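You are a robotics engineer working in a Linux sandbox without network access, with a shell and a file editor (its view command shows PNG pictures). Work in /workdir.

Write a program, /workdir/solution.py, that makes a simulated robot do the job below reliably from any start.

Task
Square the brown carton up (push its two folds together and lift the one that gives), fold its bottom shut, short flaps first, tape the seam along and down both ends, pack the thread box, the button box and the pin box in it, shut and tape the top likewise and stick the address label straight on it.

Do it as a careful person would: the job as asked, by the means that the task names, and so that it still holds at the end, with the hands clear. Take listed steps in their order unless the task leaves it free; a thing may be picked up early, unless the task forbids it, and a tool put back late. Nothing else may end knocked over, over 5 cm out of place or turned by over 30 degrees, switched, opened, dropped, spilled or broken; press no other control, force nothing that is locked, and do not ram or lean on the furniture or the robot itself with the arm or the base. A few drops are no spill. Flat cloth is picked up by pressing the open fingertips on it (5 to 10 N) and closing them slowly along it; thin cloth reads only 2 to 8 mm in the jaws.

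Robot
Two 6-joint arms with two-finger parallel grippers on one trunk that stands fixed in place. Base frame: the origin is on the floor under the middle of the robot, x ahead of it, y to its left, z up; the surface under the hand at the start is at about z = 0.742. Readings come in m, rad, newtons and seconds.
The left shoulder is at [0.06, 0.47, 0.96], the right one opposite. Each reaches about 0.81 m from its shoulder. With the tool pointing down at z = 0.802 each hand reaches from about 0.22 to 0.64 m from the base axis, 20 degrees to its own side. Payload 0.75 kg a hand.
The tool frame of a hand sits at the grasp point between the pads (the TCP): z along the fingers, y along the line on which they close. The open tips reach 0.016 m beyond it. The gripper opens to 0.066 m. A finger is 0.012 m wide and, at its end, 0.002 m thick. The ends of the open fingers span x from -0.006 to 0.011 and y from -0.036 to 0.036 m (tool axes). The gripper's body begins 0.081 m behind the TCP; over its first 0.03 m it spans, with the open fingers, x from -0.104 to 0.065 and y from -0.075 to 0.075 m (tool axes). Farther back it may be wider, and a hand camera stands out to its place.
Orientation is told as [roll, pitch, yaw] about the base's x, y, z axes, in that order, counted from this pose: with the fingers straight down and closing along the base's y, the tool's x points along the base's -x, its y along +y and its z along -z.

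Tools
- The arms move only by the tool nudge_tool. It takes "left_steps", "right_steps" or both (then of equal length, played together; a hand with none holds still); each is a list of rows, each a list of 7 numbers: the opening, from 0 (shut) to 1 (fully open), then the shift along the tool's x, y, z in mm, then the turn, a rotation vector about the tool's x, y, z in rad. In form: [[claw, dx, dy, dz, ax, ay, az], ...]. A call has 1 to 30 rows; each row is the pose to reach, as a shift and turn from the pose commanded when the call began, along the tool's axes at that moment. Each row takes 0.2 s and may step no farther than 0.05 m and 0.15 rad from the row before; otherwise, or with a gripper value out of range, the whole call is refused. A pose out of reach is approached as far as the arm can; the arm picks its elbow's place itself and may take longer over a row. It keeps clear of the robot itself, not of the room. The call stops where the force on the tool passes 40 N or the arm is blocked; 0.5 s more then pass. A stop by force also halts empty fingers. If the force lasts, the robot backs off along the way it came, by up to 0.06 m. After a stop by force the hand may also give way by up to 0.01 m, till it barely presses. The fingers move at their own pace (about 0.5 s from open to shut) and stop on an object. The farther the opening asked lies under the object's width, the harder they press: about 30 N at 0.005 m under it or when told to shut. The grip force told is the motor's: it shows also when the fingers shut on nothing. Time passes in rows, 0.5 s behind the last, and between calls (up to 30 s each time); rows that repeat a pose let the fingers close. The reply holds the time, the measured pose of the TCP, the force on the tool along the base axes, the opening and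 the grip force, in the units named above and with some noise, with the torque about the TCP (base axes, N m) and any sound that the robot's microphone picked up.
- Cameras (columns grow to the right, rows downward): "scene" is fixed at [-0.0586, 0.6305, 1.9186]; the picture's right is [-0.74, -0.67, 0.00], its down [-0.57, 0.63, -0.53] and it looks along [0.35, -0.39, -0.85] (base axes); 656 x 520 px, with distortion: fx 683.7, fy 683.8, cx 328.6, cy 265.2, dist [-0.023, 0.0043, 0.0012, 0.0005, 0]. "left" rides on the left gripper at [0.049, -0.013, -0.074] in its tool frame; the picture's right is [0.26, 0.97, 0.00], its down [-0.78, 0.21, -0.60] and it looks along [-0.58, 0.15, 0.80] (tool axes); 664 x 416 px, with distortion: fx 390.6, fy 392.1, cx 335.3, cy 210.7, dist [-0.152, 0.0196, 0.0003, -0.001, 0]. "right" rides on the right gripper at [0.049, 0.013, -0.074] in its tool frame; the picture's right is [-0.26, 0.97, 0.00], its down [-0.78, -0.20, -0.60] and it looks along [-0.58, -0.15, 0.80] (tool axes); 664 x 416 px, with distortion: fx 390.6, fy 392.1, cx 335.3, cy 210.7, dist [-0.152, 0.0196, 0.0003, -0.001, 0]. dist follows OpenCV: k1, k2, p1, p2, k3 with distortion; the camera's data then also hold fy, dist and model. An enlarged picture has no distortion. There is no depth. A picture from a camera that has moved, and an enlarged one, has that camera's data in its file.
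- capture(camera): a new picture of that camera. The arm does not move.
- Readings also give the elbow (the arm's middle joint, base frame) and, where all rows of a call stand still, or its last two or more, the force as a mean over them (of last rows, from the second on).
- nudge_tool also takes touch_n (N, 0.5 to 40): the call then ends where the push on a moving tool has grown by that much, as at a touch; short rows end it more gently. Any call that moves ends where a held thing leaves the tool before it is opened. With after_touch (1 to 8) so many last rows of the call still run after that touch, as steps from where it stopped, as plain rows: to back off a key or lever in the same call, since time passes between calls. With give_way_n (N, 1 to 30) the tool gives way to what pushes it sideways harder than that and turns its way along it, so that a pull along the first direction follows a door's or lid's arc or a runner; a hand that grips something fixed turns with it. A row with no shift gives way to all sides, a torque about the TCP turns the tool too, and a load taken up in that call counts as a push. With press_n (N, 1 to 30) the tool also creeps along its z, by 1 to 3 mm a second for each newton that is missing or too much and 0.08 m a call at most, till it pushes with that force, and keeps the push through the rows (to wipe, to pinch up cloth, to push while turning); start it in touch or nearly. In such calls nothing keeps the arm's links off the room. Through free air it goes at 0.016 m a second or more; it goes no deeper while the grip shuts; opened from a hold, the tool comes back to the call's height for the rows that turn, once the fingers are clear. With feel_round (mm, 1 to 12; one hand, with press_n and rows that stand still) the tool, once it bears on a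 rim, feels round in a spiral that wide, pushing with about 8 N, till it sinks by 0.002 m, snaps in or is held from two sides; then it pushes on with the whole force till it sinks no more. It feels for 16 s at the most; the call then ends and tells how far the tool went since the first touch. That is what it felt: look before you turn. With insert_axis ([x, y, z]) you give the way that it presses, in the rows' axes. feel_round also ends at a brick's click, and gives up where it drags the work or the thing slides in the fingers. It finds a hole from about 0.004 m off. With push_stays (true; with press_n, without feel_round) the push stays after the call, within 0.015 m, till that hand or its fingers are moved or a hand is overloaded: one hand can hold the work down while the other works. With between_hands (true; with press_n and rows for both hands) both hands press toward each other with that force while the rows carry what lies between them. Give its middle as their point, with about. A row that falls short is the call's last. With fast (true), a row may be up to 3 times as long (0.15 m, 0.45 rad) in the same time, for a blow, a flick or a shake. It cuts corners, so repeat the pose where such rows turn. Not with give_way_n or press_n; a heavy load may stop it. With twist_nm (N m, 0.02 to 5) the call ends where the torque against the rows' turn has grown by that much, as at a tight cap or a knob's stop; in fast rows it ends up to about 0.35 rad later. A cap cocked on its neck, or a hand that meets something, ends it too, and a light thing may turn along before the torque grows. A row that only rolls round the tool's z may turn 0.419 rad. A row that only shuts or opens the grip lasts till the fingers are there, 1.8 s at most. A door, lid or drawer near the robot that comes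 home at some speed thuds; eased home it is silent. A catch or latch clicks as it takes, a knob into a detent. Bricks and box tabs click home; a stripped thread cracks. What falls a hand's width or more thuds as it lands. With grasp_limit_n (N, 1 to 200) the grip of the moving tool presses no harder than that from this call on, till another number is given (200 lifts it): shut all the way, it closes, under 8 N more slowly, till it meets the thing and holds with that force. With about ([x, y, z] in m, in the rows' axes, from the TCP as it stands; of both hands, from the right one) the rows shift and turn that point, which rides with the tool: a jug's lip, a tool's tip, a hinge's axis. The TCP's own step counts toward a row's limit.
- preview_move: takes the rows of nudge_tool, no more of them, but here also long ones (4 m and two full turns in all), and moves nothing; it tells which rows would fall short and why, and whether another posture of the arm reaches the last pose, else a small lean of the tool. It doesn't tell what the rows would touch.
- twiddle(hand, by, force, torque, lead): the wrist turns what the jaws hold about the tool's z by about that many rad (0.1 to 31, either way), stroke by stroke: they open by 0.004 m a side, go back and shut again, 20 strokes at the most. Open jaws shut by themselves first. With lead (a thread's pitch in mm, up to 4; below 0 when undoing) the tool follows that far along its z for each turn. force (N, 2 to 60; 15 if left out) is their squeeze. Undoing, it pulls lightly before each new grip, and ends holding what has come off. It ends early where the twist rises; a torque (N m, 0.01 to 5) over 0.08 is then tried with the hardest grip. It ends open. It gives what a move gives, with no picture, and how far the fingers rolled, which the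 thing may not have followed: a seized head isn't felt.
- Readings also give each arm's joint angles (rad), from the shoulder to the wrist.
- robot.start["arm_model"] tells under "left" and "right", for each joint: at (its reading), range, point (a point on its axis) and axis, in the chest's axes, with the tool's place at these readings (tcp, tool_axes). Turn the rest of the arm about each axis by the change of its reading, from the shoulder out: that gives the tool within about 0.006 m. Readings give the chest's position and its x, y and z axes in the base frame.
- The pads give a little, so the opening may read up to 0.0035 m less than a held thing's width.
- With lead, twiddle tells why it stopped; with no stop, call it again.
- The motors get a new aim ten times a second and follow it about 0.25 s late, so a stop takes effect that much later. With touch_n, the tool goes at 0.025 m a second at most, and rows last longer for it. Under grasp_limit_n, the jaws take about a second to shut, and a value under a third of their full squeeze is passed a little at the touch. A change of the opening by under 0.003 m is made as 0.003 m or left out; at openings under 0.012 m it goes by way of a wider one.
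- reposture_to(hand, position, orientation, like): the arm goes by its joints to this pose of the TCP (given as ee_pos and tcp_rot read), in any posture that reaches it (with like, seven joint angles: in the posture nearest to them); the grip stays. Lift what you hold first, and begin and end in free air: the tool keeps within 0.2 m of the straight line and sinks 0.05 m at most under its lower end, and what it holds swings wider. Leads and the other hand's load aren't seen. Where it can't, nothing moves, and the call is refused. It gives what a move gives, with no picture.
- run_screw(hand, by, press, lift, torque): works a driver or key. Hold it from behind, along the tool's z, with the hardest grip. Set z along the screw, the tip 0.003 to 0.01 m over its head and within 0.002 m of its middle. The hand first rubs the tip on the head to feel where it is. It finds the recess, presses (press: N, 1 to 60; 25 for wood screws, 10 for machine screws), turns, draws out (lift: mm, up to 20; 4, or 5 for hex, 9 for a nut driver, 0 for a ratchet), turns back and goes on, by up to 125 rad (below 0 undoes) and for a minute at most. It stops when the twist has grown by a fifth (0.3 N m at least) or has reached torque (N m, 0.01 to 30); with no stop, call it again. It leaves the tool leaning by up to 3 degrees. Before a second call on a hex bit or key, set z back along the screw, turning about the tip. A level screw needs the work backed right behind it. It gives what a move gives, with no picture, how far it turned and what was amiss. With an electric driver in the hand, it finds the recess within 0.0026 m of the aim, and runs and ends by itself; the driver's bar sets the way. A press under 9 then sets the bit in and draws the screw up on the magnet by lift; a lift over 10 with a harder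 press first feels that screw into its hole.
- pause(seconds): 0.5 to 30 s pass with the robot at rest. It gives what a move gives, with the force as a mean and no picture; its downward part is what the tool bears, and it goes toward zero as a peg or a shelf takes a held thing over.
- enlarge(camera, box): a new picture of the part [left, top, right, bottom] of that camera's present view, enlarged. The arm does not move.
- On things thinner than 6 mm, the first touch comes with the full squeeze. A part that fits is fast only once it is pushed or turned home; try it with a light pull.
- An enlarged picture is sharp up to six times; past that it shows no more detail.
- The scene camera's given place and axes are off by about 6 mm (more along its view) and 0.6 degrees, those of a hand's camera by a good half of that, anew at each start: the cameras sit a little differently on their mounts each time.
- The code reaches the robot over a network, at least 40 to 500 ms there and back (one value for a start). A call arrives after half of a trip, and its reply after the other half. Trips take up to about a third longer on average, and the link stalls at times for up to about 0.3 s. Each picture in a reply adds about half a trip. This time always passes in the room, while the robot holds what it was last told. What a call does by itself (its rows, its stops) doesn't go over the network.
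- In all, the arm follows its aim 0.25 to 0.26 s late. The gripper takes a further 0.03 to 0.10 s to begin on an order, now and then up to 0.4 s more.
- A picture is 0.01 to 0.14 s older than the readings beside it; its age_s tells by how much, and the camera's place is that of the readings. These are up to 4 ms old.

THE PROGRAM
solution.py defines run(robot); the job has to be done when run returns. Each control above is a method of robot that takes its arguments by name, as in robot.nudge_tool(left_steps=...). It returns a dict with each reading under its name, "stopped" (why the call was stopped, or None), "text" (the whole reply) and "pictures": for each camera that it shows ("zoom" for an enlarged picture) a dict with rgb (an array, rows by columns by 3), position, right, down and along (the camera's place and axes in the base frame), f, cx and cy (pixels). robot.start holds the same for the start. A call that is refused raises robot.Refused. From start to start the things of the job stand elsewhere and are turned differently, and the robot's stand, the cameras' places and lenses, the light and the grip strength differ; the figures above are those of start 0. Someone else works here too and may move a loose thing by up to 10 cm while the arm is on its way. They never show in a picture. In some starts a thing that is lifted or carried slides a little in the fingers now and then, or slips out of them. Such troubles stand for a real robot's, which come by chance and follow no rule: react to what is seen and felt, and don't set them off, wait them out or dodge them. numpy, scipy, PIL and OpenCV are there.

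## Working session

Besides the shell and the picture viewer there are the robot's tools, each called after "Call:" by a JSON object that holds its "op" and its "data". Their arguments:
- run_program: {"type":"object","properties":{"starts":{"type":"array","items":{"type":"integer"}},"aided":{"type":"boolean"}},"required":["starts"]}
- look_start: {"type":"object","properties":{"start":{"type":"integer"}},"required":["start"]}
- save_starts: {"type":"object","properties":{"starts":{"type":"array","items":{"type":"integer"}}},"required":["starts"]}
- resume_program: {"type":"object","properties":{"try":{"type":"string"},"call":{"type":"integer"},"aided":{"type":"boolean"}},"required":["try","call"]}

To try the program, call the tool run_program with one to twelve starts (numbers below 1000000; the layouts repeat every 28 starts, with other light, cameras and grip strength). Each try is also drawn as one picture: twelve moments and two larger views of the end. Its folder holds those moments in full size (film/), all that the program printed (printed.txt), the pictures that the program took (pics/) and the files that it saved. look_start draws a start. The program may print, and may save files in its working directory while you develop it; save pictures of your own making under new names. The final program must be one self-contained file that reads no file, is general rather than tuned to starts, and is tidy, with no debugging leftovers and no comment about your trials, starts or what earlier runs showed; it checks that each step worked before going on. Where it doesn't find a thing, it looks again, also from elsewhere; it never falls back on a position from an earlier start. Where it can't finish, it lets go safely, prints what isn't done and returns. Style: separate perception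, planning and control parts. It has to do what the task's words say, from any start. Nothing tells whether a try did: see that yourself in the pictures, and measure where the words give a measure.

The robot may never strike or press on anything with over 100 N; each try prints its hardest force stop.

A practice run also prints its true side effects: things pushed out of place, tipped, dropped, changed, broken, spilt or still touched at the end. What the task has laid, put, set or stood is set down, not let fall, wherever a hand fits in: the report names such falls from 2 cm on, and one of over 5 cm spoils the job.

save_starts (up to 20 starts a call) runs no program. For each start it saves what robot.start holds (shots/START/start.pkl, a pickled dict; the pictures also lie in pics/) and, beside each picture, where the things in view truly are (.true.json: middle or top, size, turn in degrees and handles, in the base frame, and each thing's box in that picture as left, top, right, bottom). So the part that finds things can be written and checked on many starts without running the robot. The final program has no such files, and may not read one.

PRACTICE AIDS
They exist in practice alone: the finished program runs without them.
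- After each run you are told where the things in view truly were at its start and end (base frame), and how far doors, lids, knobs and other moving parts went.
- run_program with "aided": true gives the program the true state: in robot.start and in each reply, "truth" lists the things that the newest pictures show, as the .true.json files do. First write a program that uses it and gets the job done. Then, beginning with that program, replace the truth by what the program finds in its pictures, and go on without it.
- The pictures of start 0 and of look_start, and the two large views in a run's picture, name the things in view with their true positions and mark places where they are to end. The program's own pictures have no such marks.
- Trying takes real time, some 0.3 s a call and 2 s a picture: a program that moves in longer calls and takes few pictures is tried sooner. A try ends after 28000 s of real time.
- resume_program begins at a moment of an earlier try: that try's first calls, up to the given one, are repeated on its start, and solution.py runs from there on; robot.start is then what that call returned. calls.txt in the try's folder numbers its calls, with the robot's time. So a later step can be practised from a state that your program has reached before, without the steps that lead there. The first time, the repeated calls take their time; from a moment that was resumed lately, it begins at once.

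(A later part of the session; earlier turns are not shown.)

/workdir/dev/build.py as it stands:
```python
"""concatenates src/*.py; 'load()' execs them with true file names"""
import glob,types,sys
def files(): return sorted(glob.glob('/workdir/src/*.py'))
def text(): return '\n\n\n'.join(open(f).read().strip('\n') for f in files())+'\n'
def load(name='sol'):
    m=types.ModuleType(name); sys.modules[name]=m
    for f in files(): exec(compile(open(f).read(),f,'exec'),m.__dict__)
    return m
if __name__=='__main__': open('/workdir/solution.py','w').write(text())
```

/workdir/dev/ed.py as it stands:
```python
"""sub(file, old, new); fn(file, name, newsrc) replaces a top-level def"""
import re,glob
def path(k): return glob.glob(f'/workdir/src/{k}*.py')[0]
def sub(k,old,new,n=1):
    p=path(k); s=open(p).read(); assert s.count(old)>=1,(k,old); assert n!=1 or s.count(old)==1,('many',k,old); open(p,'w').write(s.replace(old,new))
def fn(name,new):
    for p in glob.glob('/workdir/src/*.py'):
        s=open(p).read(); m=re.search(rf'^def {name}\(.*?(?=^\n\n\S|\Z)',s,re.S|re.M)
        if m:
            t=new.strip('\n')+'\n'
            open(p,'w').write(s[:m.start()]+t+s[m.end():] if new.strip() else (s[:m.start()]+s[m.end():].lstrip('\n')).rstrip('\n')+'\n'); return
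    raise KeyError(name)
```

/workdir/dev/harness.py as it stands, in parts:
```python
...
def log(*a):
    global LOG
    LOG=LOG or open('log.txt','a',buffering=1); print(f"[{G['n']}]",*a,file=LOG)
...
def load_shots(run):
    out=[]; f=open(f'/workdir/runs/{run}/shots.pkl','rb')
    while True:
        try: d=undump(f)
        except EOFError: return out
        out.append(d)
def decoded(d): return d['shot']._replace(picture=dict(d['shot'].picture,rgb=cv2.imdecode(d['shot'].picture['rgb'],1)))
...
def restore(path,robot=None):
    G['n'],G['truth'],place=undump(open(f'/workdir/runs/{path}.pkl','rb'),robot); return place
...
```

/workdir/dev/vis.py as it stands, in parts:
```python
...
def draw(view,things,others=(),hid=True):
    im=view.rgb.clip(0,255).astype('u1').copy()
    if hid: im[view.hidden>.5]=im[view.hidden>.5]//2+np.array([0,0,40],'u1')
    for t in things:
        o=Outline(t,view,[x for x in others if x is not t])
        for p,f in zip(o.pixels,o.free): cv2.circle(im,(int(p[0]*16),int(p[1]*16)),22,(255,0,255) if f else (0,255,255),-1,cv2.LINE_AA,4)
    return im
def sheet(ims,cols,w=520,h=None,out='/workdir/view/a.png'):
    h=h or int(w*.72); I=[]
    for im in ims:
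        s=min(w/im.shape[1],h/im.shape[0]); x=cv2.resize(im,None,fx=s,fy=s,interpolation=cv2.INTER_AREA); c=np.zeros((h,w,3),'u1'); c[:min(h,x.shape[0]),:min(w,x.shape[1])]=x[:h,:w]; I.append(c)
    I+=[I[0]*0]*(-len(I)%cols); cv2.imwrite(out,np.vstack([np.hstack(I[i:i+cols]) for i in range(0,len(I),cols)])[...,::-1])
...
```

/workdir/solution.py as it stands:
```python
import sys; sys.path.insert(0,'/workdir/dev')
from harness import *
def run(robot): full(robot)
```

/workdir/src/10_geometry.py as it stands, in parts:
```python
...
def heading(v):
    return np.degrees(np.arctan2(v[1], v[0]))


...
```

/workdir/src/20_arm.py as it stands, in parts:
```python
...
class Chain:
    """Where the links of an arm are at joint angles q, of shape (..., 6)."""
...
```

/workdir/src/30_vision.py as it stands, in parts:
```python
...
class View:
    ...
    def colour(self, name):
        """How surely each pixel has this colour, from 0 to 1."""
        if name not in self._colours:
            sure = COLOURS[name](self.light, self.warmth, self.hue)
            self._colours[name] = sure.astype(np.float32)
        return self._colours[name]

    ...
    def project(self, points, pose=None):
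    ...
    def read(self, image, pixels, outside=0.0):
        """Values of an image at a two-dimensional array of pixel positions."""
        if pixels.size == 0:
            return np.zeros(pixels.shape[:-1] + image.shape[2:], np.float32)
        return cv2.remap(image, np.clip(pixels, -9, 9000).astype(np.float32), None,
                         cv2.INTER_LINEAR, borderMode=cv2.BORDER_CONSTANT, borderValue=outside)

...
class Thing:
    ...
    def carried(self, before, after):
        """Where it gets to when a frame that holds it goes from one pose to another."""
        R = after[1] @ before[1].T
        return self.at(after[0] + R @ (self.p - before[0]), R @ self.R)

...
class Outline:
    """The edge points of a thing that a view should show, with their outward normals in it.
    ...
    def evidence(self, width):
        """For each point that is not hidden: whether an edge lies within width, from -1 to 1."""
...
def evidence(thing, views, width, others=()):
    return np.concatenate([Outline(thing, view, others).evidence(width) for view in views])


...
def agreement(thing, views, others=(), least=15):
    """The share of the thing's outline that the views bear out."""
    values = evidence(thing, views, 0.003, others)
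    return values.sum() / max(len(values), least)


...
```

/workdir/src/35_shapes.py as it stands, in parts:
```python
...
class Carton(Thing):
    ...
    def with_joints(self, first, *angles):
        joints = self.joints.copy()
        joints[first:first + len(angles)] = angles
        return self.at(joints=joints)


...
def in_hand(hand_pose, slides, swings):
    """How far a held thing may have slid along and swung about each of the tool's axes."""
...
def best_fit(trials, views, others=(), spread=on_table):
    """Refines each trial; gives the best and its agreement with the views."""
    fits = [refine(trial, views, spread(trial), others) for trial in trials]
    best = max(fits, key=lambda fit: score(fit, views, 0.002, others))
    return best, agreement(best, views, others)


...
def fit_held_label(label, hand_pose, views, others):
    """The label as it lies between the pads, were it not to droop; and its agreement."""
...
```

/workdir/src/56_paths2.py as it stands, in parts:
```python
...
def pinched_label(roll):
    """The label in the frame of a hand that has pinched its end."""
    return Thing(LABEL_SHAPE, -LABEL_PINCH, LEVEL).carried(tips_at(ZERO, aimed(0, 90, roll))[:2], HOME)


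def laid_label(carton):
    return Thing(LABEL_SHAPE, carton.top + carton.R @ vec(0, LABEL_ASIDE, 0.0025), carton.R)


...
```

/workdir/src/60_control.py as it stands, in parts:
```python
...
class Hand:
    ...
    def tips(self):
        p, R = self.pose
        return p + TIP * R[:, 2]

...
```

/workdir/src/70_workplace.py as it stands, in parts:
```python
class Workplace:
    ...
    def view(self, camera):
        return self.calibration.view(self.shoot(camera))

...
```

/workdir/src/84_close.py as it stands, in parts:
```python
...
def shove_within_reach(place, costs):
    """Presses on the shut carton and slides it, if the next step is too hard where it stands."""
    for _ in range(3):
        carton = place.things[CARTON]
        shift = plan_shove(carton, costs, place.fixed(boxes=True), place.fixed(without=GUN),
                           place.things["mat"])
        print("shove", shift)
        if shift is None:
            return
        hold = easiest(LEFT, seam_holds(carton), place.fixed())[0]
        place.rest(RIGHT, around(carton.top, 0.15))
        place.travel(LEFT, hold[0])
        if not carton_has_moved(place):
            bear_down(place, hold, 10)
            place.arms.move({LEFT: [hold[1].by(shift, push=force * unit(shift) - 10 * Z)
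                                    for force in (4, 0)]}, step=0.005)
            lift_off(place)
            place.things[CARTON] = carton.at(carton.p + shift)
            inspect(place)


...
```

View /workdir/view/a.png

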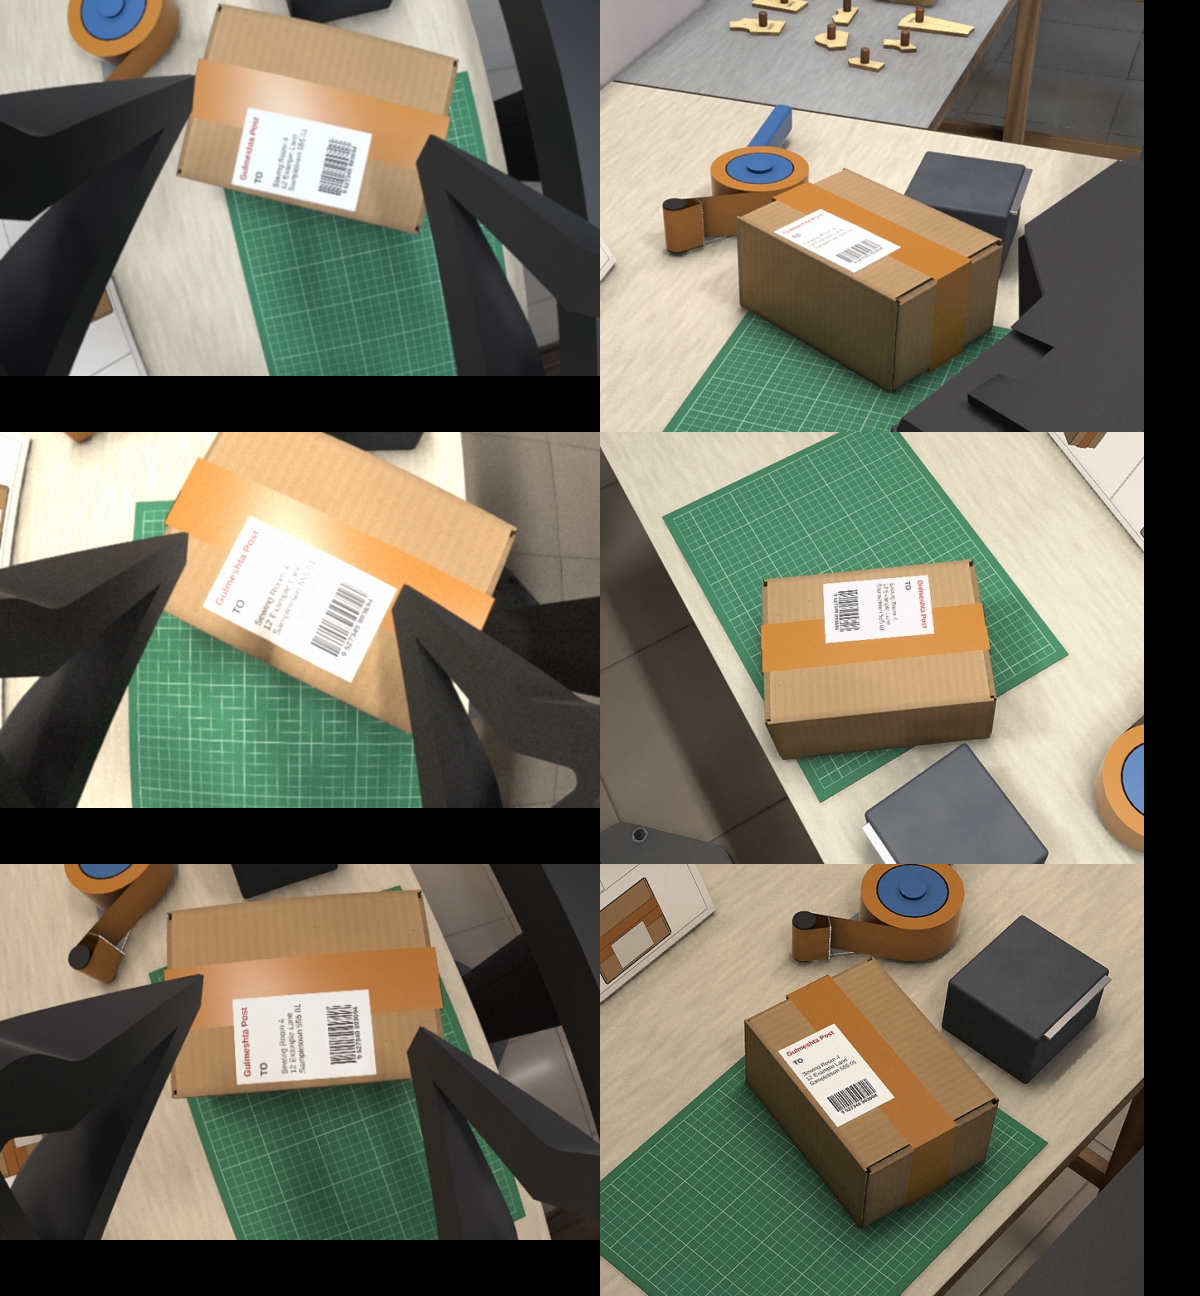

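```bash
cd /workdir && sed -n 140,432p src/30_vision.py
```

```text
            low = np.c_[solid.polygon, np.full(len(solid.polygon), solid.low)]
            high = low + (solid.high - solid.low) * Z
            sides = unit(np.cross(np.roll(low, -1, 0) - low, Z))
            self.normals[index, :len(low) + 2] = np.vstack([sides, Z, -Z])
            self.offsets[index, :len(low) + 2] = np.r_[dot(sides, low), solid.high, -solid.low]
            for i, side in enumerate(sides):
                j = (i + 1) % len(low)
                for a, b, other in ((low[i], low[j], -Z), (high[i], high[j], Z),
                                    (low[i], high[i], sides[i - 1])):
                    count = round(norm(b - a) / spacing) if solid.colour else 0
                    rows += [(index, a + (b - a) * (k + 0.5) / count, unit(b - a), side, other)
                             for k in range(count)]
        self.owner, self.points, self.tangents, self.face_a, self.face_b = map(
            np.array, zip(*rows))


class Thing:
    """A shape at a place, with the angles of its joints."""

    def __init__(self, shape, p, R, joints=()):
        self.shape, self.p, self.R, self.joints = shape, p, R, np.array(joints, float)
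        if shape.links:
            axes, places = shape.links(self.joints)
        else:
            axes, places = np.tile(LEVEL, (len(shape.solids), 1, 1)), np.zeros((1, 3))
        self.axes = R @ axes
        self.places = np.broadcast_to(p + places @ R.T, (len(axes), 3))

    def at(self, p=None, R=None, joints=None):
        return type(self)(self.shape, self.p if p is None else p, self.R if R is None else R,
                          self.joints if joints is None else joints)

    def changed(self, change):
        """Shifted by change[:3], turned by change[3:6] and with change[6:] added to the joints."""
        return self.at(self.p + change[:3], rot(np.radians(change[3:6])) @ self.R,
                       self.joints + change[6:])

    def carried(self, before, after):
        """Where it gets to when a frame that holds it goes from one pose to another."""
        R = after[1] @ before[1].T
        return self.at(after[0] + R @ (self.p - before[0]), R @ self.R)

    def point(self, local):
        return self.p + self.R @ local

    def edge_points(self, indices):
        owner = self.shape.owner[indices]
        return self.places[owner] + turned(self.axes[owner], self.shape.points[indices])

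    def corners(self, index):
        solid = self.shape.solids[index]
        local = np.vstack([np.c_[solid.polygon, np.full(len(solid.polygon), z)]
                           for z in (solid.low, solid.high)])
        return self.places[index] + local @ self.axes[index].T

    def blocks(self):
        blocks = []
        for solid, axes, place in zip(self.shape.solids, self.axes, self.places):
            low, high = np.r_[solid.polygon.min(0), solid.low], np.r_[solid.polygon.max(0),
                                                                      solid.high]
            blocks.append(Block(place + axes @ (low + high) / 2, (high - low) / 2, axes))
        return blocks

    def hit(self, origin, directions):
        """How far each ray goes until it meets the thing, and which solid it meets."""
        normals = self.shape.normals @ np.swapaxes(self.axes, 1, 2)
        gaps = self.shape.offsets - dot(normals, (origin - self.places)[:, None])
        rates = (normals.reshape(-1, 3) @ directions.T).reshape(*gaps.shape, -1)
        times = gaps[..., None] / np.where(rates == 0, 1e-12, rates)
        enter = np.where(rates < 0, times, 0).max(1)
        leave = np.where(rates >= 0, times, np.inf).min(1)
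        lengths = np.where(enter < leave, enter, np.inf)
        return lengths.min(0), lengths.argmin(0)


class Outline:
    """The edge points of a thing that a view should show, with their outward normals in it.

    A point is free where another colour lies behind it; elsewhere only shading marks it.
    """

    def __init__(self, thing, view, others=()):
        shape, axes = thing.shape, thing.axes[thing.shape.owner]
        points = thing.edge_points(slice(None))
        rays = unit(points - view.position)
        a, b = turned(axes, shape.face_a), turned(axes, shape.face_b)
        index = np.flatnonzero((dot(a, rays) * dot(b, rays) < 0) & view.shows(
            view.project(points)) & (view.depth(points) > 0.03))
        points, rays, axes = points[index], rays[index], axes[index]
        across = np.cross(turned(axes, shape.tangents[index]), rays)
        outward = unit(across) * np.sign(dot(across, (a + b)[index]))[:, None]
        distance, colours = norm(points - view.position), shape.colours[shape.owner[index]]
        probes = np.vstack([rays, unit(points + 0.003 * outward - view.position)])
        seen = norm(across) > 0.3
        nearest, free, flush = np.full(len(index), np.inf), np.ones_like(seen), ~seen
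        for body in (thing, *others):
            (ahead, beside), (_, solid) = (np.split(v, 2) for v in body.hit(view.position, probes))
            seen &= (ahead > distance - 0.002) & (beside > distance - 0.02)
            closer = beside < nearest
            nearest = np.minimum(nearest, beside)
            free = np.where(closer, body.shape.colours[solid] != colours, free)
            level = np.abs(dot(body.axes[solid][:, :, 2], axes[:, :, 2])) > 0.85
            flush = np.where(closer, level & (beside < distance + 0.009), flush)
        keep = seen & (free | ~flush)
        self.view, self.index, self.free = view, index[keep], free[keep]
        self.points, self.colours = points[keep], colours[keep]
        self.pixels = view.project(self.points)
        along = view.project(self.points + 0.001 * np.cross(outward, rays)[keep]) - self.pixels
        step = view.project(self.points + 0.001 * outward[keep]) - self.pixels
        normals = unit(along[:, ::-1] * vec(1, -1))
        self.normals = normals * np.sign(dot(normals, step))[:, None]
        self.scale = 1000 * np.abs(dot(self.normals, step))

    def _profile(self, offsets):
        """Pixels along the normals, and how surely each has its edge point's own colour."""
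        pixels = self.pixels[:, None] + offsets[..., None] * self.normals[:, None]
        own = np.zeros(pixels.shape[:2], np.float32)
        for colour in set(self.colours):
            rows = self.colours == colour
            own[rows] = self.view.read(self.view.colour(colour), pixels[rows])
        return pixels, own

    def evidence(self, width):
        """For each point that is not hidden: whether an edge lies within width, from -1 to 1."""
        pixels, own = self._profile(np.maximum(width * self.scale, 2.0)[:, None] * vec(-1, 1))
        light = self.view.read(self.view.light, pixels)
        shading = own[:, 0] * ramp(np.abs(light[:, 0] - light[:, 1]), 0.03, 0.15)
        value = np.where(self.free, np.maximum(own[:, 0] - own[:, 1], 0.5 * shading
                                               - (own[:, 1] > own[:, 0] + 0.5)), shading)
        return value[self.view.clear(pixels).all(1)]

    def matches(self, reach):
        """The likeliest edge within reach of each point: its pixel and its weight."""
        limits = np.maximum(reach * self.scale, 2.0)
        span = int(min(limits.max(initial=2), 90)) + 4
        steps = np.arange(-span, span + 1.0)
        pixels, own = self._profile(steps[None])
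        rgb = self.view.read(self.view.rgb, pixels)
        clear = self.view.clear(pixels)
        change = norm(rgb[:, 2:] - rgb[:, :-2])
        strength = change[:, 2:-2] / (norm(rgb[:, 3:-3]) + 60)
        inside, outside = own[:, :-6], own[:, 6:]
        likely = np.where(self.free[:, None], np.maximum(inside - outside, 0.15 * inside), inside)
        peak = (change[:, 2:-2] >= change[:, 1:-3]) & (change[:, 2:-2] > change[:, 3:-1])
        offsets = steps[3:-3] / limits[:, None]
        merit = likely * ramp(strength, 0.015, 0.12) * (
            peak & clear[:, :-6] & clear[:, 6:] & (np.abs(offsets) <= 1))
        best = (merit * np.sqrt(strength) * np.exp(-offsets ** 2)).argmax(1)
        rows = np.arange(len(best))
        before, here, after = (change[rows, best + k] for k in (1, 2, 3))
        shift = np.clip((after - before) / np.maximum(4 * here - 2 * before - 2 * after, 1e-6),
                        -0.5, 0.5)
        found = self.pixels + (steps[3:-3][best] + shift)[:, None] * self.normals
        return found, merit[rows, best]


def evidence(thing, views, width, others=()):
    return np.concatenate([Outline(thing, view, others).evidence(width) for view in views])


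def score(thing, views, width, others=()):
    return (evidence(thing, views, width, others) - 0.3).sum()


def agreement(thing, views, others=(), least=15):
    """The share of the thing's outline that the views bear out."""
    values = evidence(thing, views, 0.003, others)
    return values.sum() / max(len(values), least)


def robust_step(misses, slopes, weights, x, rounds=8):
    """The change of x that best cancels the misses, outliers aside, and keeps x near zero."""
    step = np.zeros(len(x))
    for _ in range(rounds):
        trusted = slopes.T * (weights / (1 + (misses + slopes @ step) ** 2))
        step = np.linalg.solve(trusted @ slopes + np.eye(len(x)), -trusted @ misses - x)
    return step


def refine(thing, views, spread, others=(), reaches=(0.012, 0.008, 0.005, 0.003, 0.002)):
    """Moves a thing until its outline lies on the edges in the views.

    spread tells for each entry of a change how far the thing may be off, where 0 holds it; or
    it lists whole changes by which the thing may be off.
    """
    steps = np.diag(spread)[np.flatnonzero(spread)] if np.ndim(spread) == 1 else np.array(spread)
    x = np.zeros(len(steps))
    for reach in reaches:
        now = thing.changed(x @ steps)
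        outlines = [Outline(now, view, others) for view in views]
        found, weights = zip(*(outline.matches(reach) for outline in outlines))

        def misses(body):
            return np.concatenate([
                dot(o.view.project(body.edge_points(o.index)) - pixels, o.normals) / o.scale
                for o, pixels in zip(outlines, found)]) / (reach / 3)

        start = misses(now)
        slopes = np.array([misses(thing.changed((x + 0.01 * e) @ steps)) - start
                           for e in np.eye(len(x))]).T / 0.01
        x = x + robust_step(start, slopes, 0.5 * np.concatenate(weights), x)
    return thing.changed(x @ steps)


def sweep(thing, views, entry, amounts, width, others=()):
    """The thing changed in one entry by the best of the amounts, if that is clearly better."""
    change = np.eye(6 + len(thing.joints))[entry]
    trials = [thing.changed(amount * change) for amount in amounts]
    return max([thing] + trials,
               key=lambda trial: score(trial, views, width, others) + 4 * (trial is thing))


def fill(image, corners, value):
    cv2.fillConvexPoly(image, cv2.convexHull(np.round(corners).astype(np.int32)), value)


def covered(view, pixels, colour, things):
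    """Whether things that are known account for this colour at the pixels."""
    mask = np.zeros(view.light.shape, np.uint8)
    for thing in things:
        for index in np.flatnonzero(thing.shape.colours == colour):
            corners = thing.corners(index)
            if view.depth(corners).min() > 0.02:
                fill(mask, view.project(np.linspace(corners, np.roll(corners, 1, 0), 8)
                                        .reshape(-1, 3)), 1)
    return view.read(cv2.dilate(mask, np.ones((5, 5), np.uint8)), pixels) > 0


def sightings(thing, views, region, turns, others=(), count=5, cell=0.004):
    """Where in a region of the table the thing may lie, turned by any of turns, best first.

    Each of its colours is mapped as from above and matched with bands along its borders.
    """
    margin, (x0, x1, y0, y1) = 0.24, region
    xs, ys = np.arange(x0 - margin, x1 + margin, cell), np.arange(y0 - margin, y1 + margin, cell)
    half = int(margin / cell)
    tops = [block.centre[2] + np.abs(block.axes[2]) @ block.half for block in thing.blocks()]
    maps = {}
    for colour in set(thing.shape.colours) - {""}:
        height = np.mean(np.array(tops)[thing.shape.colours == colour])
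        grid = np.stack(np.meshgrid(xs, ys, [height], indexing="ij"), -1)[:, :, 0]
        total, seen = 0.0, 0.5
        for view in views:
            pixels = view.project(grid)
            clear = view.clear(pixels) & ~covered(view, pixels, colour, others)
            total = total + clear * (view.read(view.colour(colour), pixels) - 0.3)
            seen = seen + clear
        maps[colour] = (total / seen).astype(np.float32)
    found = []
    for angle in turns:
        trial = thing.at(R=turn(Z, angle) @ thing.R)
        plan = np.full((2 * half + 1,) * 2, 255, np.uint8)
        for index in np.argsort(tops):
            if thing.shape.colours[index] in maps:
                corners = (trial.corners(index) - trial.p)[:, 1::-1] / cell + half
                fill(plan, corners, list(maps).index(thing.shape.colours[index]))
        votes = 0.0
        for number, colour_map in enumerate(maps.values()):
            mask, band = (plan == number).astype(np.uint8), np.ones((9, 9), np.uint8)
            pattern = 2.0 * mask - cv2.erode(mask, band) - cv2.dilate(mask, band)
            votes = votes + cv2.matchTemplate(colour_map, pattern.astype(np.float32), cv2.TM_CCORR)
        for _ in range(2):
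            i, j = np.unravel_index(votes.argmax(), votes.shape)
            found.append((votes[i, j], angle, trial.at(p=vec(xs[i + half], ys[j + half],
                                                             thing.p[2]))))
            votes[max(i - 10, 0):i + 11, max(j - 10, 0):j + 11] = -np.inf
    best = []
    for _, angle, trial in sorted(found, key=lambda entry: -entry[0]):
        if all(norm(trial.p - other.p) > 0.025 or abs(wrap(angle - other_angle)) > 25
               for other_angle, other in best):
            best.append((angle, trial))
    return [trial for _, trial in best[:count]]


def silhouette_matches(thing, middle, view, colour, turns, reach, count=3):
    """The thing, turned about middle and slid by up to reach, where its silhouette fits best."""
    colours = (view.colour(colour) - 0.4) * (1 - view.hidden)
    slopes = np.array([view.project(middle + 0.01 * axis) - view.project(middle) for axis in (X, Y)]).T / 0.01
    span = int(reach * norm(slopes).max())
    padded = cv2.copyMakeBorder(colours, *[span] * 4, cv2.BORDER_CONSTANT, value=0)
    found = []
    for angle in turns:
        trial = thing.carried((middle, LEVEL), (middle, turn(Z, angle)))
        mask = np.zeros(colours.shape, np.uint8)
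        for index in range(len(trial.axes)):
            fill(mask, view.project(trial.corners(index)), 1)
        band = np.ones((2 * int(0.012 * norm(slopes).max()) + 1,) * 2, np.uint8)
        pattern = 2.0 * mask - cv2.erode(mask, band) - cv2.dilate(mask, band)
        votes = cv2.matchTemplate(padded, pattern.astype(np.float32), cv2.TM_CCORR)
        row, column = np.unravel_index(votes.argmax(), votes.shape)
        shift = np.linalg.solve(slopes, vec(column, row) - span)
        found.append((votes[row, column], trial.at(trial.p + np.r_[shift, 0])))
    return [trial for _, trial in sorted(found, key=lambda entry: -entry[0])[:count]]
```

```bash
cd /workdir && sed -n 1,188p src/35_shapes.py; sed -n 216,300p src/35_shapes.py
```

```text
# ======================================================================================
# Perception: the things of the job
# ======================================================================================

TABLE_Z, MAT_Z = 0.74, 0.742
MAT_HALF, MAT_TINT = vec(0.145, 0.19), vec(-0.385, 0.37)
MAT_SHAPE = Shape([slab(*np.outer(MAT_HALF, (-1, 1)), (-0.0005, 0), "green")], 0.006)
POSTER_SHAPE = Shape([slab((0, 0.305), (-0.215, 0.215), (-0.003, 0), "white")], 0.01)

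LENGTH, WIDTH, HEIGHT, FLAP, CARD = 0.2, 0.14, 0.096, 0.0712, 0.0034
SHORT_FLAP_DROP = 0.004
FRONT, FAR_END, BACK, NEAR_END = range(4)
UPPER, LOWER = 1, 5
SHORT_FLAPS, LONG_FLAPS = (UPPER + FAR_END, UPPER + NEAR_END), (UPPER + FRONT, UPPER + BACK)


def carton_links(joints):
    """Frames of the walls, upper and lower flaps: x along the wall, z out of the carton."""
    side = WIDTH * blend(X, Y, joints[0])
    corners = np.array([ZERO, LENGTH * X, LENGTH * X + side, side]) - LENGTH / 2 * X
    along = unit(np.roll(corners, -1, 0) - corners)
    out = np.cross(along, Z)
    walls = np.stack([along, np.tile(Z, (4, 1)), out], -1)
    middles = (corners + np.roll(corners, -1, 0)) / 2 + CARD / 2 * out
    hinges = (HEIGHT / 2 - SHORT_FLAP_DROP * vec(0, 1, 0, 1))[:, None] * Z
    upper = walls @ about(0, -np.radians(joints[UPPER:UPPER + 4]))
    lower = walls @ about(2, np.pi) @ about(0, -np.radians(joints[LOWER:LOWER + 4]))
    return np.vstack([walls, upper, lower]), np.vstack([middles, middles + hinges,
                                                        middles - hinges])


def carton_shape():
    card = (-CARD / 2, CARD / 2)
    long_wall = slab((-LENGTH / 2, LENGTH / 2), (-HEIGHT / 2, HEIGHT / 2), card, "card")
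    low = HEIGHT / 2 - SHORT_FLAP_DROP
    short_wall = slab((-WIDTH / 2, WIDTH / 2), (-low, low), card, "card")
    long_flap = slab((-LENGTH / 2, LENGTH / 2), (0, FLAP), card, "card")
    short_flap = slab((0.004 - WIDTH / 2, WIDTH / 2 - 0.004), (0, FLAP), card, "card")
    return Shape([long_wall, short_wall] * 2 + [long_flap, short_flap] * 4, 0.01, carton_links)


CARTON_SHAPE = carton_shape()


class Carton(Thing):
    """The carton. Its frame lies on the inside of the front wall: u along it, v into the carton
    and w toward the upper flaps. Its joints are the angle between the walls, then how far each
    upper and each lower flap is folded in."""

    @property
    def u(self):
        return self.R[:, 0]

    @property
    def v(self):
        return self.R[:, 1]

    @property
    def corner_angle(self):
        return self.joints[0]

    @property
    def is_rigid(self):
        """Whether it stands on its taped bottom."""
        return bool(self.joints[LOWER] > 45)

    @property
    def centre(self):
        return self.p + WIDTH / 2 * blend(self.u, self.v, self.corner_angle)

    @property
    def top(self):
        return self.centre + HEIGHT / 2 * self.R[:, 2]

    def with_joints(self, first, *angles):
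        joints = self.joints.copy()
        joints[first:first + len(angles)] = angles
        return self.at(joints=joints)


def apart(a, b):
    """How far two places of the carton are from each other, at its ends."""
    return norm(a.centre - b.centre) + LENGTH / 2 * norm(a.u - b.u)


def lying_carton(x, y, yaw, corner_angle=2.0):
    R = turn(Z, yaw) @ turn(X, 90)
    return Carton(CARTON_SHAPE, vec(x, y, MAT_Z + CARD), R, [corner_angle] + [0] * 8)


def standing_carton(centre, yaw, upper=(0, 0, 0, 0), lower_shut=False):
    R = turn(Z, yaw)
    height = MAT_Z + HEIGHT / 2 + (CARD / 2 if lower_shut else FLAP)
    p = vec(centre[0], centre[1], height) - WIDTH / 2 * R[:, 1]
    return Carton(CARTON_SHAPE, p, R, [90, *upper] + [90 * lower_shut] * 4)


def box_shape(length, width, height, colour):
    return Shape([slab((-length / 2, length / 2), (-width / 2, width / 2),
                       (-height / 2, height / 2), colour)], 0.005)


BOX_SIZES = {"thread box": vec(0.105, 0.052, 0.034), "button box": vec(0.082, 0.048, 0.032),
             "pin box": vec(0.072, 0.044, 0.026)}
BOX_SHAPES = {name: box_shape(*size, colour)
              for (name, size), colour in zip(BOX_SIZES.items(), ("green", "purple", "red"))}

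# The gun's frame: origin in the middle of the roll, x toward the roller, z along the roll's axis.
ROLLER, ROLLER_RADIUS = vec(0.104, -0.058, 0), 0.0125
HANDLE_WIDTH, GUN_MASS = 0.02, 0.45
GUN_Z = TABLE_Z + 0.029
GUN_SHAPE = Shape([
    disc(vec(0, 0), 0.055, (-0.024, 0.024), "tape"),
    disc(vec(0, 0), 0.037, (0.024, 0.025), "blue"),
    slab((-0.191, -0.06), (-0.0355, -0.0145), (-0.0155, 0.0155), "blue"),
    disc(ROLLER[:2], ROLLER_RADIUS, (-0.024, 0.024), "tape", 12),
    Solid(np.array([(0.0485, 0.023), (0.0925, -0.064), (0.0935, -0.0635), (0.0495, 0.0235)]),
          -0.024, 0.024, "tape"),
    Solid(np.array([(0.0945, -0.0335), (0.112, -0.05), (0.113, -0.049), (0.0955, -0.0325)]),
          -0.024, 0.024, "tape"),
    Solid(np.array([(-0.075, -0.04), (0.1, -0.066), (0.115, -0.055), (0.1, -0.03), (0, 0.015),
                    (-0.075, 0.015)]), -0.029, -0.027, ""),
], 0.006)

# The label's frame: x from the end that is free on the feeder to the other end.
LABEL_LENGTH, LABEL_WIDTH, LABEL_Z = 0.1, 0.062, TABLE_Z + 0.0755
LABEL_SOLID = slab((-LABEL_LENGTH / 2, LABEL_LENGTH / 2), (-LABEL_WIDTH / 2, LABEL_WIDTH / 2),
                   (-0.0003, 0), "white")
FEEDER_SOLID = slab((-0.016, 0.091), (-0.059, 0.059), (TABLE_Z - LABEL_Z, -0.0005), "dark")
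LABEL_SHAPE = Shape([LABEL_SOLID], 0.004)
FEEDER_SHAPE = Shape([FEEDER_SOLID, LABEL_SOLID], 0.005)
BARE_FEEDER_SHAPE = Shape([FEEDER_SOLID], 0.005)


class Kind(NamedTuple):
    """A thing that lies loose on the table, and how well its outline must agree with pictures."""
    model: Thing
    radius: float
    period: int
    least: float


CARTON, GUN, FEEDER, LABEL = "carton", "tape gun", "label feeder", "label"
KINDS = {CARTON: Kind(lying_carton(0, 0, 0), 0.22, 360, 0.55),
         GUN: Kind(Thing(GUN_SHAPE, GUN_Z * Z, LEVEL), 0.17, 360, 0.42),
         FEEDER: Kind(Thing(FEEDER_SHAPE, LABEL_Z * Z, LEVEL), 0.11, 360, 0.42),
         **{name: Kind(Thing(BOX_SHAPES[name], (TABLE_Z + size[2] / 2) * Z, LEVEL), 0.07, 180, 0.55)
            for name, size in BOX_SIZES.items()}}


def on_table(thing):
    return np.r_[0.02, 0.02, 0, 0, 0, 10, np.zeros(len(thing.joints))]


def in_hand(hand_pose, slides, swings):
    """How far a held thing may have slid along and swung about each of the tool's axes."""
    p, R = hand_pose

    def spread(thing):
        return ([np.r_[slide * axis, ZERO] for slide, axis in zip(slides, R.T)]
                + [swing * np.r_[np.radians(np.cross(axis, thing.p - p)), axis]
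                   for swing, axis in zip(swings, R.T)])
    return spread


def best_fit(trials, views, others=(), spread=on_table):
    """Refines each trial; gives the best and its agreement with the views."""
    fits = [refine(trial, views, spread(trial), others) for trial in trials]
    best = max(fits, key=lambda fit: score(fit, views, 0.002, others))
    return best, agreement(best, views, others)


def find(kind, views, region, others=()):
    """A thing's best place in a region of the table, and its agreement with the views."""
    trials = sightings(kind.model, views, region, np.arange(0, kind.period, 10), others)
    return best_fit(trials, views, others)


def box_extent(name, box):
    """Length, width and height of a box as it lies."""
    length, width, height = BOX_SIZES[name]
    return vec(length, width, height) if abs(box.R[2, 2]) > 0.7 else vec(length, height, width)


def on_its_side(name):
    model = KINDS[name].model.at((TABLE_Z + BOX_SIZES[name][1] / 2) * Z, turn(X, 90))
    return KINDS[name]._replace(model=model)



def slit_darkness(carton, views):
    """How much darker the views are where the slits between the flat carton's flaps should be."""
    across = WIDTH - LENGTH / 2 - 0.002 + np.linspace(-0.012, 0.012, 13)
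    points = np.array([[carton.point(vec(s, 0.006, sign * w)) for s in across]
                       for sign in (-1, 1) for w in np.linspace(0.06, 0.11, 6)])
    total = 0.0
    for view in views:
        pixels = view.project(points)
        light = view.read(view.light, pixels)[view.clear(pixels).all(1)]
        total += np.clip(light[:, [0, -1]].min(1) - light[:, 3:-3].min(1), 0, 0.4).sum()
    return total


def right_way_round(carton, views):
    """The flat carton looks the same when turned by half a turn, save for its slits."""
    other = carton.at(carton.p + WIDTH * carton.u, turn(Z, 180) @ carton.R)
    return max((carton, other), key=lambda trial: slit_darkness(trial, views))


def fit_carton(carton, views, others, loose=()):
    """Fits the carton's place, and its joints; those named in loose may be at any angle."""
    spread = np.r_[0.01, 0.01, 0, 0, 0, 5, 4, [5] * 4, [0] * 4]
    carton = refine(carton, views, spread, others, (0.02, 0.012, 0.008))
    for joint in loose:
        angles = np.arange(5, 130, 8) if joint == 0 else np.arange(-46, 91, 8)
        carton = sweep(carton, views, 6 + joint, angles - carton.joints[joint], 0.004, others)
    return refine(carton, views, spread, others, (0.008, 0.005, 0.003, 0.002))


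def track_carton(guesses, views, others, loose=()):
    """The carton as the views show it, and its agreement; the first view is the scene's."""
    fits = [fit_carton(guesses[0], views, others, loose)]
    if agreement(fits[0], views, others) < 0.5:
        fits += [fit_carton(trial, views, others, loose) for guess in guesses
                 for trial in silhouette_matches(guess, guess.centre, views[0], "card", range(-50, 51, 10), 0.13)]
    best = max(fits, key=lambda fit: score(fit, views, 0.003, others))
    return best, agreement(best, views, others)


def search_carton(guesses, view, others):
    """The carton wherever one view shows it, standing or lying like one of the guesses."""
    best = fit_carton(guesses[0], [view], others)
    if agreement(best, [view], others) < 0.45:
        fits = [fit_carton(near, [view], others) for guess in guesses
                for far in silhouette_matches(guess, guess.centre, view, "card", range(-90, 90, 12), 0.3)
                for near in silhouette_matches(far, far.centre, view, "card", range(-24, 25, 8), 0.06, 1)]
        best = max([best] + fits, key=lambda fit: score(fit, [view], 0.003, others))
    return best, agreement(best, [view], others, 60)


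def fit_held_gun(gun, hand_pose, views, others):
    """The gun as it hangs in the fingers, about whose closing line it may have swung."""
    p, R = hand_pose
    trials = [gun.carried((p, LEVEL), (p, turn(R[:, 1], swing))) for swing in (0, -8, 8, -20, 20)]
    return best_fit(trials, views, others, in_hand(hand_pose, (0.004, 0.001, 0.004), (0.7, 4, 0.7)))


def fit_held_label(label, hand_pose, views, others):
    """The label as it lies between the pads, were it not to droop; and its agreement."""
    tips = (hand_pose[0] + TIP * hand_pose[1][:, 2], hand_pose[1])
    across, normal = label.R[:, 1], label.R[:, 2]
    trials = [label.carried((tips[0], LEVEL), (tips[0], turn(across, droop) @ turn(normal, skew)))
              for droop in (0, 10, 22) for skew in (0, -10, 10)]
    seen, fit = best_fit(trials, views, others, in_hand(tips, (0.004, 0.001, 0.004), (6, 6, 1)))
    flat = rot(np.cross(seen.R[:, 2], normal))
    return seen.carried((tips[0], LEVEL), (tips[0], flat)), fit


def find_poster(mat, view):
    """The poster that leans behind the mat, or None."""
    trials = [Thing(POSTER_SHAPE, mat.p + vec(x, y, 0), turn(Z, yaw) @ turn(Y, -60))
              for x in np.arange(0.16, 0.42, 0.02) for y in np.arange(-0.175, 0.18, 0.035)
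              for yaw in range(-12, 13, 6)]
    trials.sort(key=lambda trial: -score(trial, [view], 0.012))
    fits = [refine(trial, [view], (0.02, 0.02, 0, 0, 0, 5), reaches=(0.03, 0.02, 0.012, 0.006))
            for trial in trials[:4]]
    best = max(fits, key=lambda fit: score(fit, [view], 0.005))
    return best if evidence(best, [view], 0.006).sum() > 25 else None
```

```bash
cd /workdir && for s in 10 24 0 1; do grep 'track' runs/097_start$s/log.txt | tail -3; done; cat > /tmp/t1.py <<'EOF'
import sys; sys.path.insert(0,'/workdir/dev')
from harness import *
for run,ck in (('097_start10','trouble'),('097_start24','trouble'),('097_start0','11')):
    P=restore(f'{run}/{ck}'); S=load_shots(run)
    views=[P.calibration.view(decoded(d)) for d in S[::-1][:2]]
    c=P.things[CARTON]; print(c.joints,[len(Outline(laid_label(c),v,[c]).index) for v in views])
    c=c.with_joints(UPPER,90,90,90,90)
    l,fit=best_fit([laid_label(c)],views,[c]); print(fit,c.R.T@(l.p-c.top),heading(l.R[:,0])-heading(c.u))
    for v in views:
        px=v.project(laid_label(c).p[None,None]+np.array([[[.04,0,0],[0,.02,0]]])@c.R.T); print(v.read(v.light,px),v.read(v.warmth,px),v.read(v.hue,px),v.read(v.colour('white'),px))
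EOF
python3 /tmp/t1.py
```

```text
[588] track [ 0.4   -0.061  0.792] -26 [90. 91. 90. 90. 90.] 0.85
[606] track [ 0.401 -0.061  0.792] -27 [90. 84. 89. 82. 90.] 0.78
[634] track [ 0.4   -0.06   0.792] -26 [90. 82. 89. 72. 90.] 0.78
[537] track [ 0.478 -0.067  0.792] -25 [90. 92. 87. 85. 88.] 0.86
[555] track [ 0.478 -0.067  0.792] -25 [91. 87. 84. 82. 84.] 0.82
[587] track [ 0.477 -0.063  0.792] -25 [90. 84. 82. 72. 76.] 0.8
[555] track [ 0.418 -0.043  0.792] -14 [90. 88. 90. 86. 90.] 0.91
[574] track [ 0.418 -0.042  0.792] -15 [90. 90. 90. 83. 90.] 0.77
[603] track [ 0.417 -0.043  0.792] -15 [90. 85. 90. 85. 90.] 0.89
[525] track [ 0.411 -0.027  0.792] -16 [89. 87. 89. 89. 90.] 0.82
[543] track [ 0.411 -0.027  0.792] -17 [90. 87. 89. 84. 89.] 0.79
[576] track [ 0.41  -0.024  0.792] -17 [90. 84. 89. 80. 89.] 0.75
[90.2373 81.6426 89.245  72.4511 89.7478 90.     90.     90.     90.    ] [0, 0]
0.9062026 [0.0051 0.0364 0.0025] 0.8374429796844716
[[0.0918 0.093 ]] [[-0.1356 -0.1349]] [[-0.0128 -0.0093]] [[1. 1.]]
[[0.3409 0.3411]] [[-0.0888 -0.0835]] [[-0.0051 -0.0048]] [[0.9141 0.873 ]]
[89.9737 83.8513 82.3764 71.6819 76.3259 90.     90.     90.     90.    ] [0, 0]
0.9953779 [0.0052 0.0291 0.0025] -0.8658994741071488
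[[0.1797 0.1806]] [[-0.1294 -0.1283]] [[-0.0437 -0.0403]] [[1. 1.]]
[[0.217  0.2199]] [[-0.1567 -0.1552]] [[-0.0207 -0.0212]] [[1. 1.]]
[89.9756 84.7455 90.     84.846  90.279  90.     90.     90.     90.    ] [34, 37]
0.99809414 [0.0021 0.0362 0.0025] -0.7819305477297664
[[0.2316 0.2483]] [[-0.1205 -0.1521]] [[-0.0306 -0.0016]] [[0.991 1.   ]]
[[0.3    0.3096]] [[-0.1849 -0.1973]] [[-0.0069 -0.0036]] [[1. 1.]]
```

```bash
cd /workdir && cat > /tmp/t2.py <<'EOF'
import sys; sys.path.insert(0,'/workdir/dev')
from harness import *
from vis import draw,sheet
ims=[]
for run,n in (('097_start10',603),('097_start1',540)):
    P=restore(f'{run}/10'); S=[d for d in load_shots(run) if n-3<=d['n']<=n]
    views=[P.calibration.view(decoded(d)) for d in S]; d=S[-1]; hp=d['hands'][RIGHT]
    exp=pinched_label(-90).carried(HOME,hp); oth=list(d['things'].values())
    l,fit=fit_held_label(exp,hp,views,oth); print(fit,[ (len(e),e.mean().round(2)) for e in (Outline(l,v,oth).evidence(.003) for v in views)])
    ims+=[draw(v,[l],oth) for v in views]
sheet(ims,2,w=600)
EOF
python3 /tmp/t2.py
```

```text
0.42716482 [(64, np.float32(0.24)), (52, np.float32(0.03))]
0.5863504 [(67, np.float32(0.44)), (49, np.float32(0.08))]
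```

View /workdir/view/a.png

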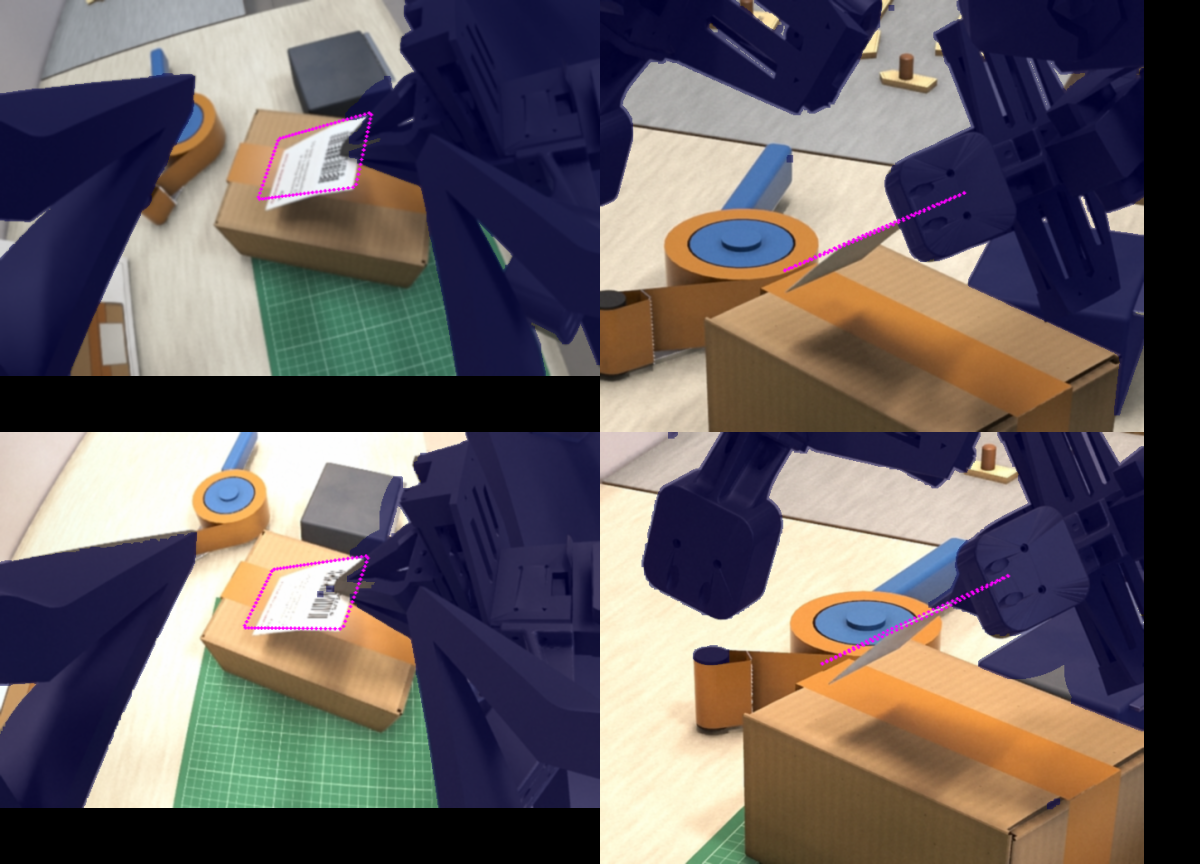

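```bash
cd /workdir && cat > /tmp/e2.py <<'EOF'
import sys; sys.path.insert(0,'/workdir/dev')
from ed import *
sub('35','''    seen, fit = best_fit(trials, views, others, in_hand(tips, (0.004, 0.001, 0.004), (6, 6, 1)))
    flat = rot(np.cross(seen.R[:, 2], normal))
    return seen.carried((tips[0], LEVEL), (tips[0], flat)), fit
''','''    seen = best_fit(trials, views, others, in_hand(tips, (0.004, 0.001, 0.004), (6, 6, 1)))[0]
    flat = rot(np.cross(seen.R[:, 2], normal))
    return (seen.carried((tips[0], LEVEL), (tips[0], flat)),
            max(agreement(seen, [view], others, 30) for view in views))
''')
sub('86','''    carton = place.things[CARTON]
    label, fit = best_fit(''','''    carton = place.things[CARTON].with_joints(UPPER, 90, 90, 90, 90)
    label, fit = best_fit(''')
EOF
python3 /tmp/e2.py; python3 /tmp/t2.py; cat > /tmp/t3.py <<'EOF'
import sys,glob,re; sys.path.insert(0,'/workdir/dev')
from harness import *
def moves(run):
    mv=[]; f=open(f'/workdir/runs/{run}/moves.pkl','rb')
    while True:
        try: mv.append(pickle.load(f))
        except EOFError: return mv
for run in sys.argv[1:]:
    ns=[int(m.group(1)) for m in re.finditer(r'\[(\d+)\]   roll \(-0.1, 0.065',open(f'/workdir/runs/{run}/log.txt').read())]
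    for n in ns[:1]:
        print(run)
        for m in moves(run):
            if n-1<=m['n']<=n+4 and m['side']==RIGHT:
                o=''
                for q in (m['before'],m['read']):
                    k=Chain(RIGHT,q+m['off']); g=k.R@HANGING_GUN.R; o+=f" p{(k.p*1000).round()} gx{g[:,0].round(2)} gz{g[:,2].round(2)}"
                print(m['n'],o, m['load'], (m['read']-m['before']).round(2))
EOF
python3 /tmp/t3.py 097_start18 094_start18 097_start0; sed -n '/^282/p;/^281/p' runs/097_start18/calls.txt | cut -c1-300; head -c 1500 runs/097_start18/calls.txt
```

```text
0.7633718 [(64, np.float32(0.24)), (52, np.float32(0.03))]
0.96176404 [(67, np.float32(0.44)), (49, np.float32(0.08))]
097_start18
280  p[ 218.   79. 1140.] gx[ 0.49 -0.2  -0.85] gz[-0.43 -0.9  -0.04] p[ 256.   61. 1166.] gx[ 0.45 -0.18 -0.88] gz[-0.43 -0.9  -0.04] 0.45 [-0.1  -0.04 -0.04  0.13 -0.01 -0.13]
281  p[ 256.   61. 1166.] gx[ 0.45 -0.18 -0.88] gz[-0.43 -0.9  -0.04] p[ 514. -124. 1138.] gx[ 0.01  0.55 -0.84] gz[-0.93  0.3   0.19] 0.45 [-0.66  0.01 -0.01  0.31 -0.02  1.2 ]
282  p[ 514. -124. 1138.] gx[ 0.01  0.55 -0.84] gz[-0.93  0.3   0.19] p[ 574. -302. 1002.] gx[ 0.04  0.78 -0.63] gz[-0.39  0.59  0.71] 0.0 [-0.47  0.08  0.2   0.42  0.04  0.22]
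094_start18
260  p[ 220.   84. 1138.] gx[ 0.48 -0.23 -0.84] gz[-0.47 -0.88 -0.03] p[ 258.   65. 1164.] gx[ 0.44 -0.21 -0.88] gz[-0.47 -0.88 -0.02] 0.45 [-0.1  -0.05 -0.03  0.12 -0.01 -0.11]
261  p[ 258.   65. 1164.] gx[ 0.44 -0.21 -0.88] gz[-0.47 -0.88 -0.02] p[ 515. -123. 1140.] gx[ 0.02  0.54 -0.84] gz[-0.93  0.32  0.19] 0.45 [-0.66 -0.01  0.02  0.32 -0.04  1.19]
262  p[ 515. -123. 1140.] gx[ 0.02  0.54 -0.84] gz[-0.93  0.32  0.19] p[ 553. -404.  911.] gx[ 0.11  0.9  -0.41] gz[0.04 0.41 0.91] 0.45 [-0.78  0.16  0.41  0.77  0.06  0.14]
263  p[ 553. -404.  911.] gx[ 0.11  0.9  -0.41] gz[0.04 0.41 0.91] p[ 572. -399.  862.] gx[ 0.11  0.91 -0.41] gz[0.05 0.4  0.91] 0.45 [ 0.01  0.13 -0.05  0.02 -0.07 -0.03]
264  p[ 572. -399.  862.] gx[ 0.11  0.91 -0.41] gz[0.05 0.4  0.91] p[ 572. -399.  765.] gx[ 0.12  0.91 -0.4 ] gz[0.05 0.4  0.92] 0.45 [-0.    0.17  0.04  0.07 -0.19 -0.12]
097_start0
283  p[ 204.   68. 1140.] gx[ 0.47 -0.23 -0.85] gz[-0.45 -0.89 -0.01] p[ 244.   50. 1166.] gx[ 0.43 -0.21 -0.88] gz[-0.45 -0.89 -0.  ] 0.45 [-0.11 -0.05 -0.03  0.12 -0.02 -0.13]
284  p[ 244.   50. 1166.] gx[ 0.43 -0.21 -0.88] gz[-0.45 -0.89 -0.  ] p[ 467. -124. 1123.] gx[-0.32  0.42 -0.85] gz[-0.94 -0.06  0.33] 0.45 [-0.73 -0.03  0.06  0.65  0.01  0.69]
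285  p[ 467. -124. 1123.] gx[-0.32  0.42 -0.85] gz[-0.94 -0.06  0.33] p[ 551. -371.  913.] gx[-0.05  0.91 -0.4 ] gz[-0.03  0.4   0.91] 0.45 [-0.66  0.29  0.2   0.42  0.09  0.55]
286  p[ 551. -371.  913.] gx[-0.05  0.91 -0.4 ] gz[-0.03  0.4   0.91] p[ 570. -366.  863.] gx[-0.05  0.91 -0.4 ] gz[-0.03  0.4   0.92] 0.45 [ 0.01  0.13 -0.05  0.01 -0.07 -0.03]
287  p[ 570. -366.  863.] gx[-0.05  0.91 -0.4 ] gz[-0.03  0.4   0.92] p[ 572. -365.  766.] gx[-0.04  0.92 -0.4 ] gz[-0.03  0.39  0.92] 0.45 [-0.    0.17  0.04  0.06 -0.19 -0.11]
281 549.2 s nudge_tool
282 552.7 s nudge_tool
1 0.8 s reposture_to
2 4.8 s nudge_tool
3 5.8 s reposture_to
4 10.0 s nudge_tool
5 14.2 s nudge_tool
6 14.2 s capture
7 14.8 s enlarge
8 18.5 s nudge_tool
9 18.6 s capture
10 23.5 s nudge_tool
11 23.6 s capture
12 27.8 s nudge_tool
13 27.9 s capture
14 31.9 s nudge_tool
15 32.0 s capture
16 34.9 s nudge_tool
17 37.7 s nudge_tool
18 37.7 s capture
19 41.2 s nudge_tool
20 44.4 s nudge_tool
21 44.5 s capture
22 47.9 s nudge_tool
23 51.1 s nudge_tool
24 51.2 s capture
25 53.8 s nudge_tool
26 53.9 s capture
27 58.1 s nudge_tool
28 62.1 s nudge_tool
29 65.7 s nudge_tool
30 70.3 s nudge_tool
31 70.4 s capture
32 74.0 s nudge_tool
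33 77.6 s nudge_tool
34 81.0 s nudge_tool
35 81.1 s capture
36 85.0 s nudge_tool
37 85.0 s capture
38 87.3 s nudge_tool
39 87.3 s capture
40 92.4 s nudge_tool
41 92.5 s capture
42 95.5 s nudge_tool
43 98.5 s nudge_tool
44 98.6 s capture
45 103.9 s nudge_tool
46 103.9 s capture
47 106.2 s nudge_tool
48 106.3 s capture
49 109.9 s nudge_tool
50 113.5 s nudge_tool
51 117.1 s nudge_tool
52 120.3 s nudge_tool
53 123.0 s nudge_tool
54 123.8 s nudge_tool
55 123.8 s capture
56 124.0 s enlarge
57 124.1 s enlarge
58 124.3 s enlarge
59 127.1 s nudge_tool
60 127.2 s capture
61 129.7 s nudge_tool
62 129.7 s capture
63 132.4 s nudge_tool
64 132.5 s capture
65 134.6 s nudge_tool
66 134.7 s capture
67 140.9 s nudge_tool
68 141.0 s capture
69 141.2 s enlarge
70 142.3 s nudge_tool
71 143.1 s nudge_tool
72 143.9 s nudge_tool
73 144.7 s nudge_tool
74 145.9 s nudge_tool
75 149.1
```

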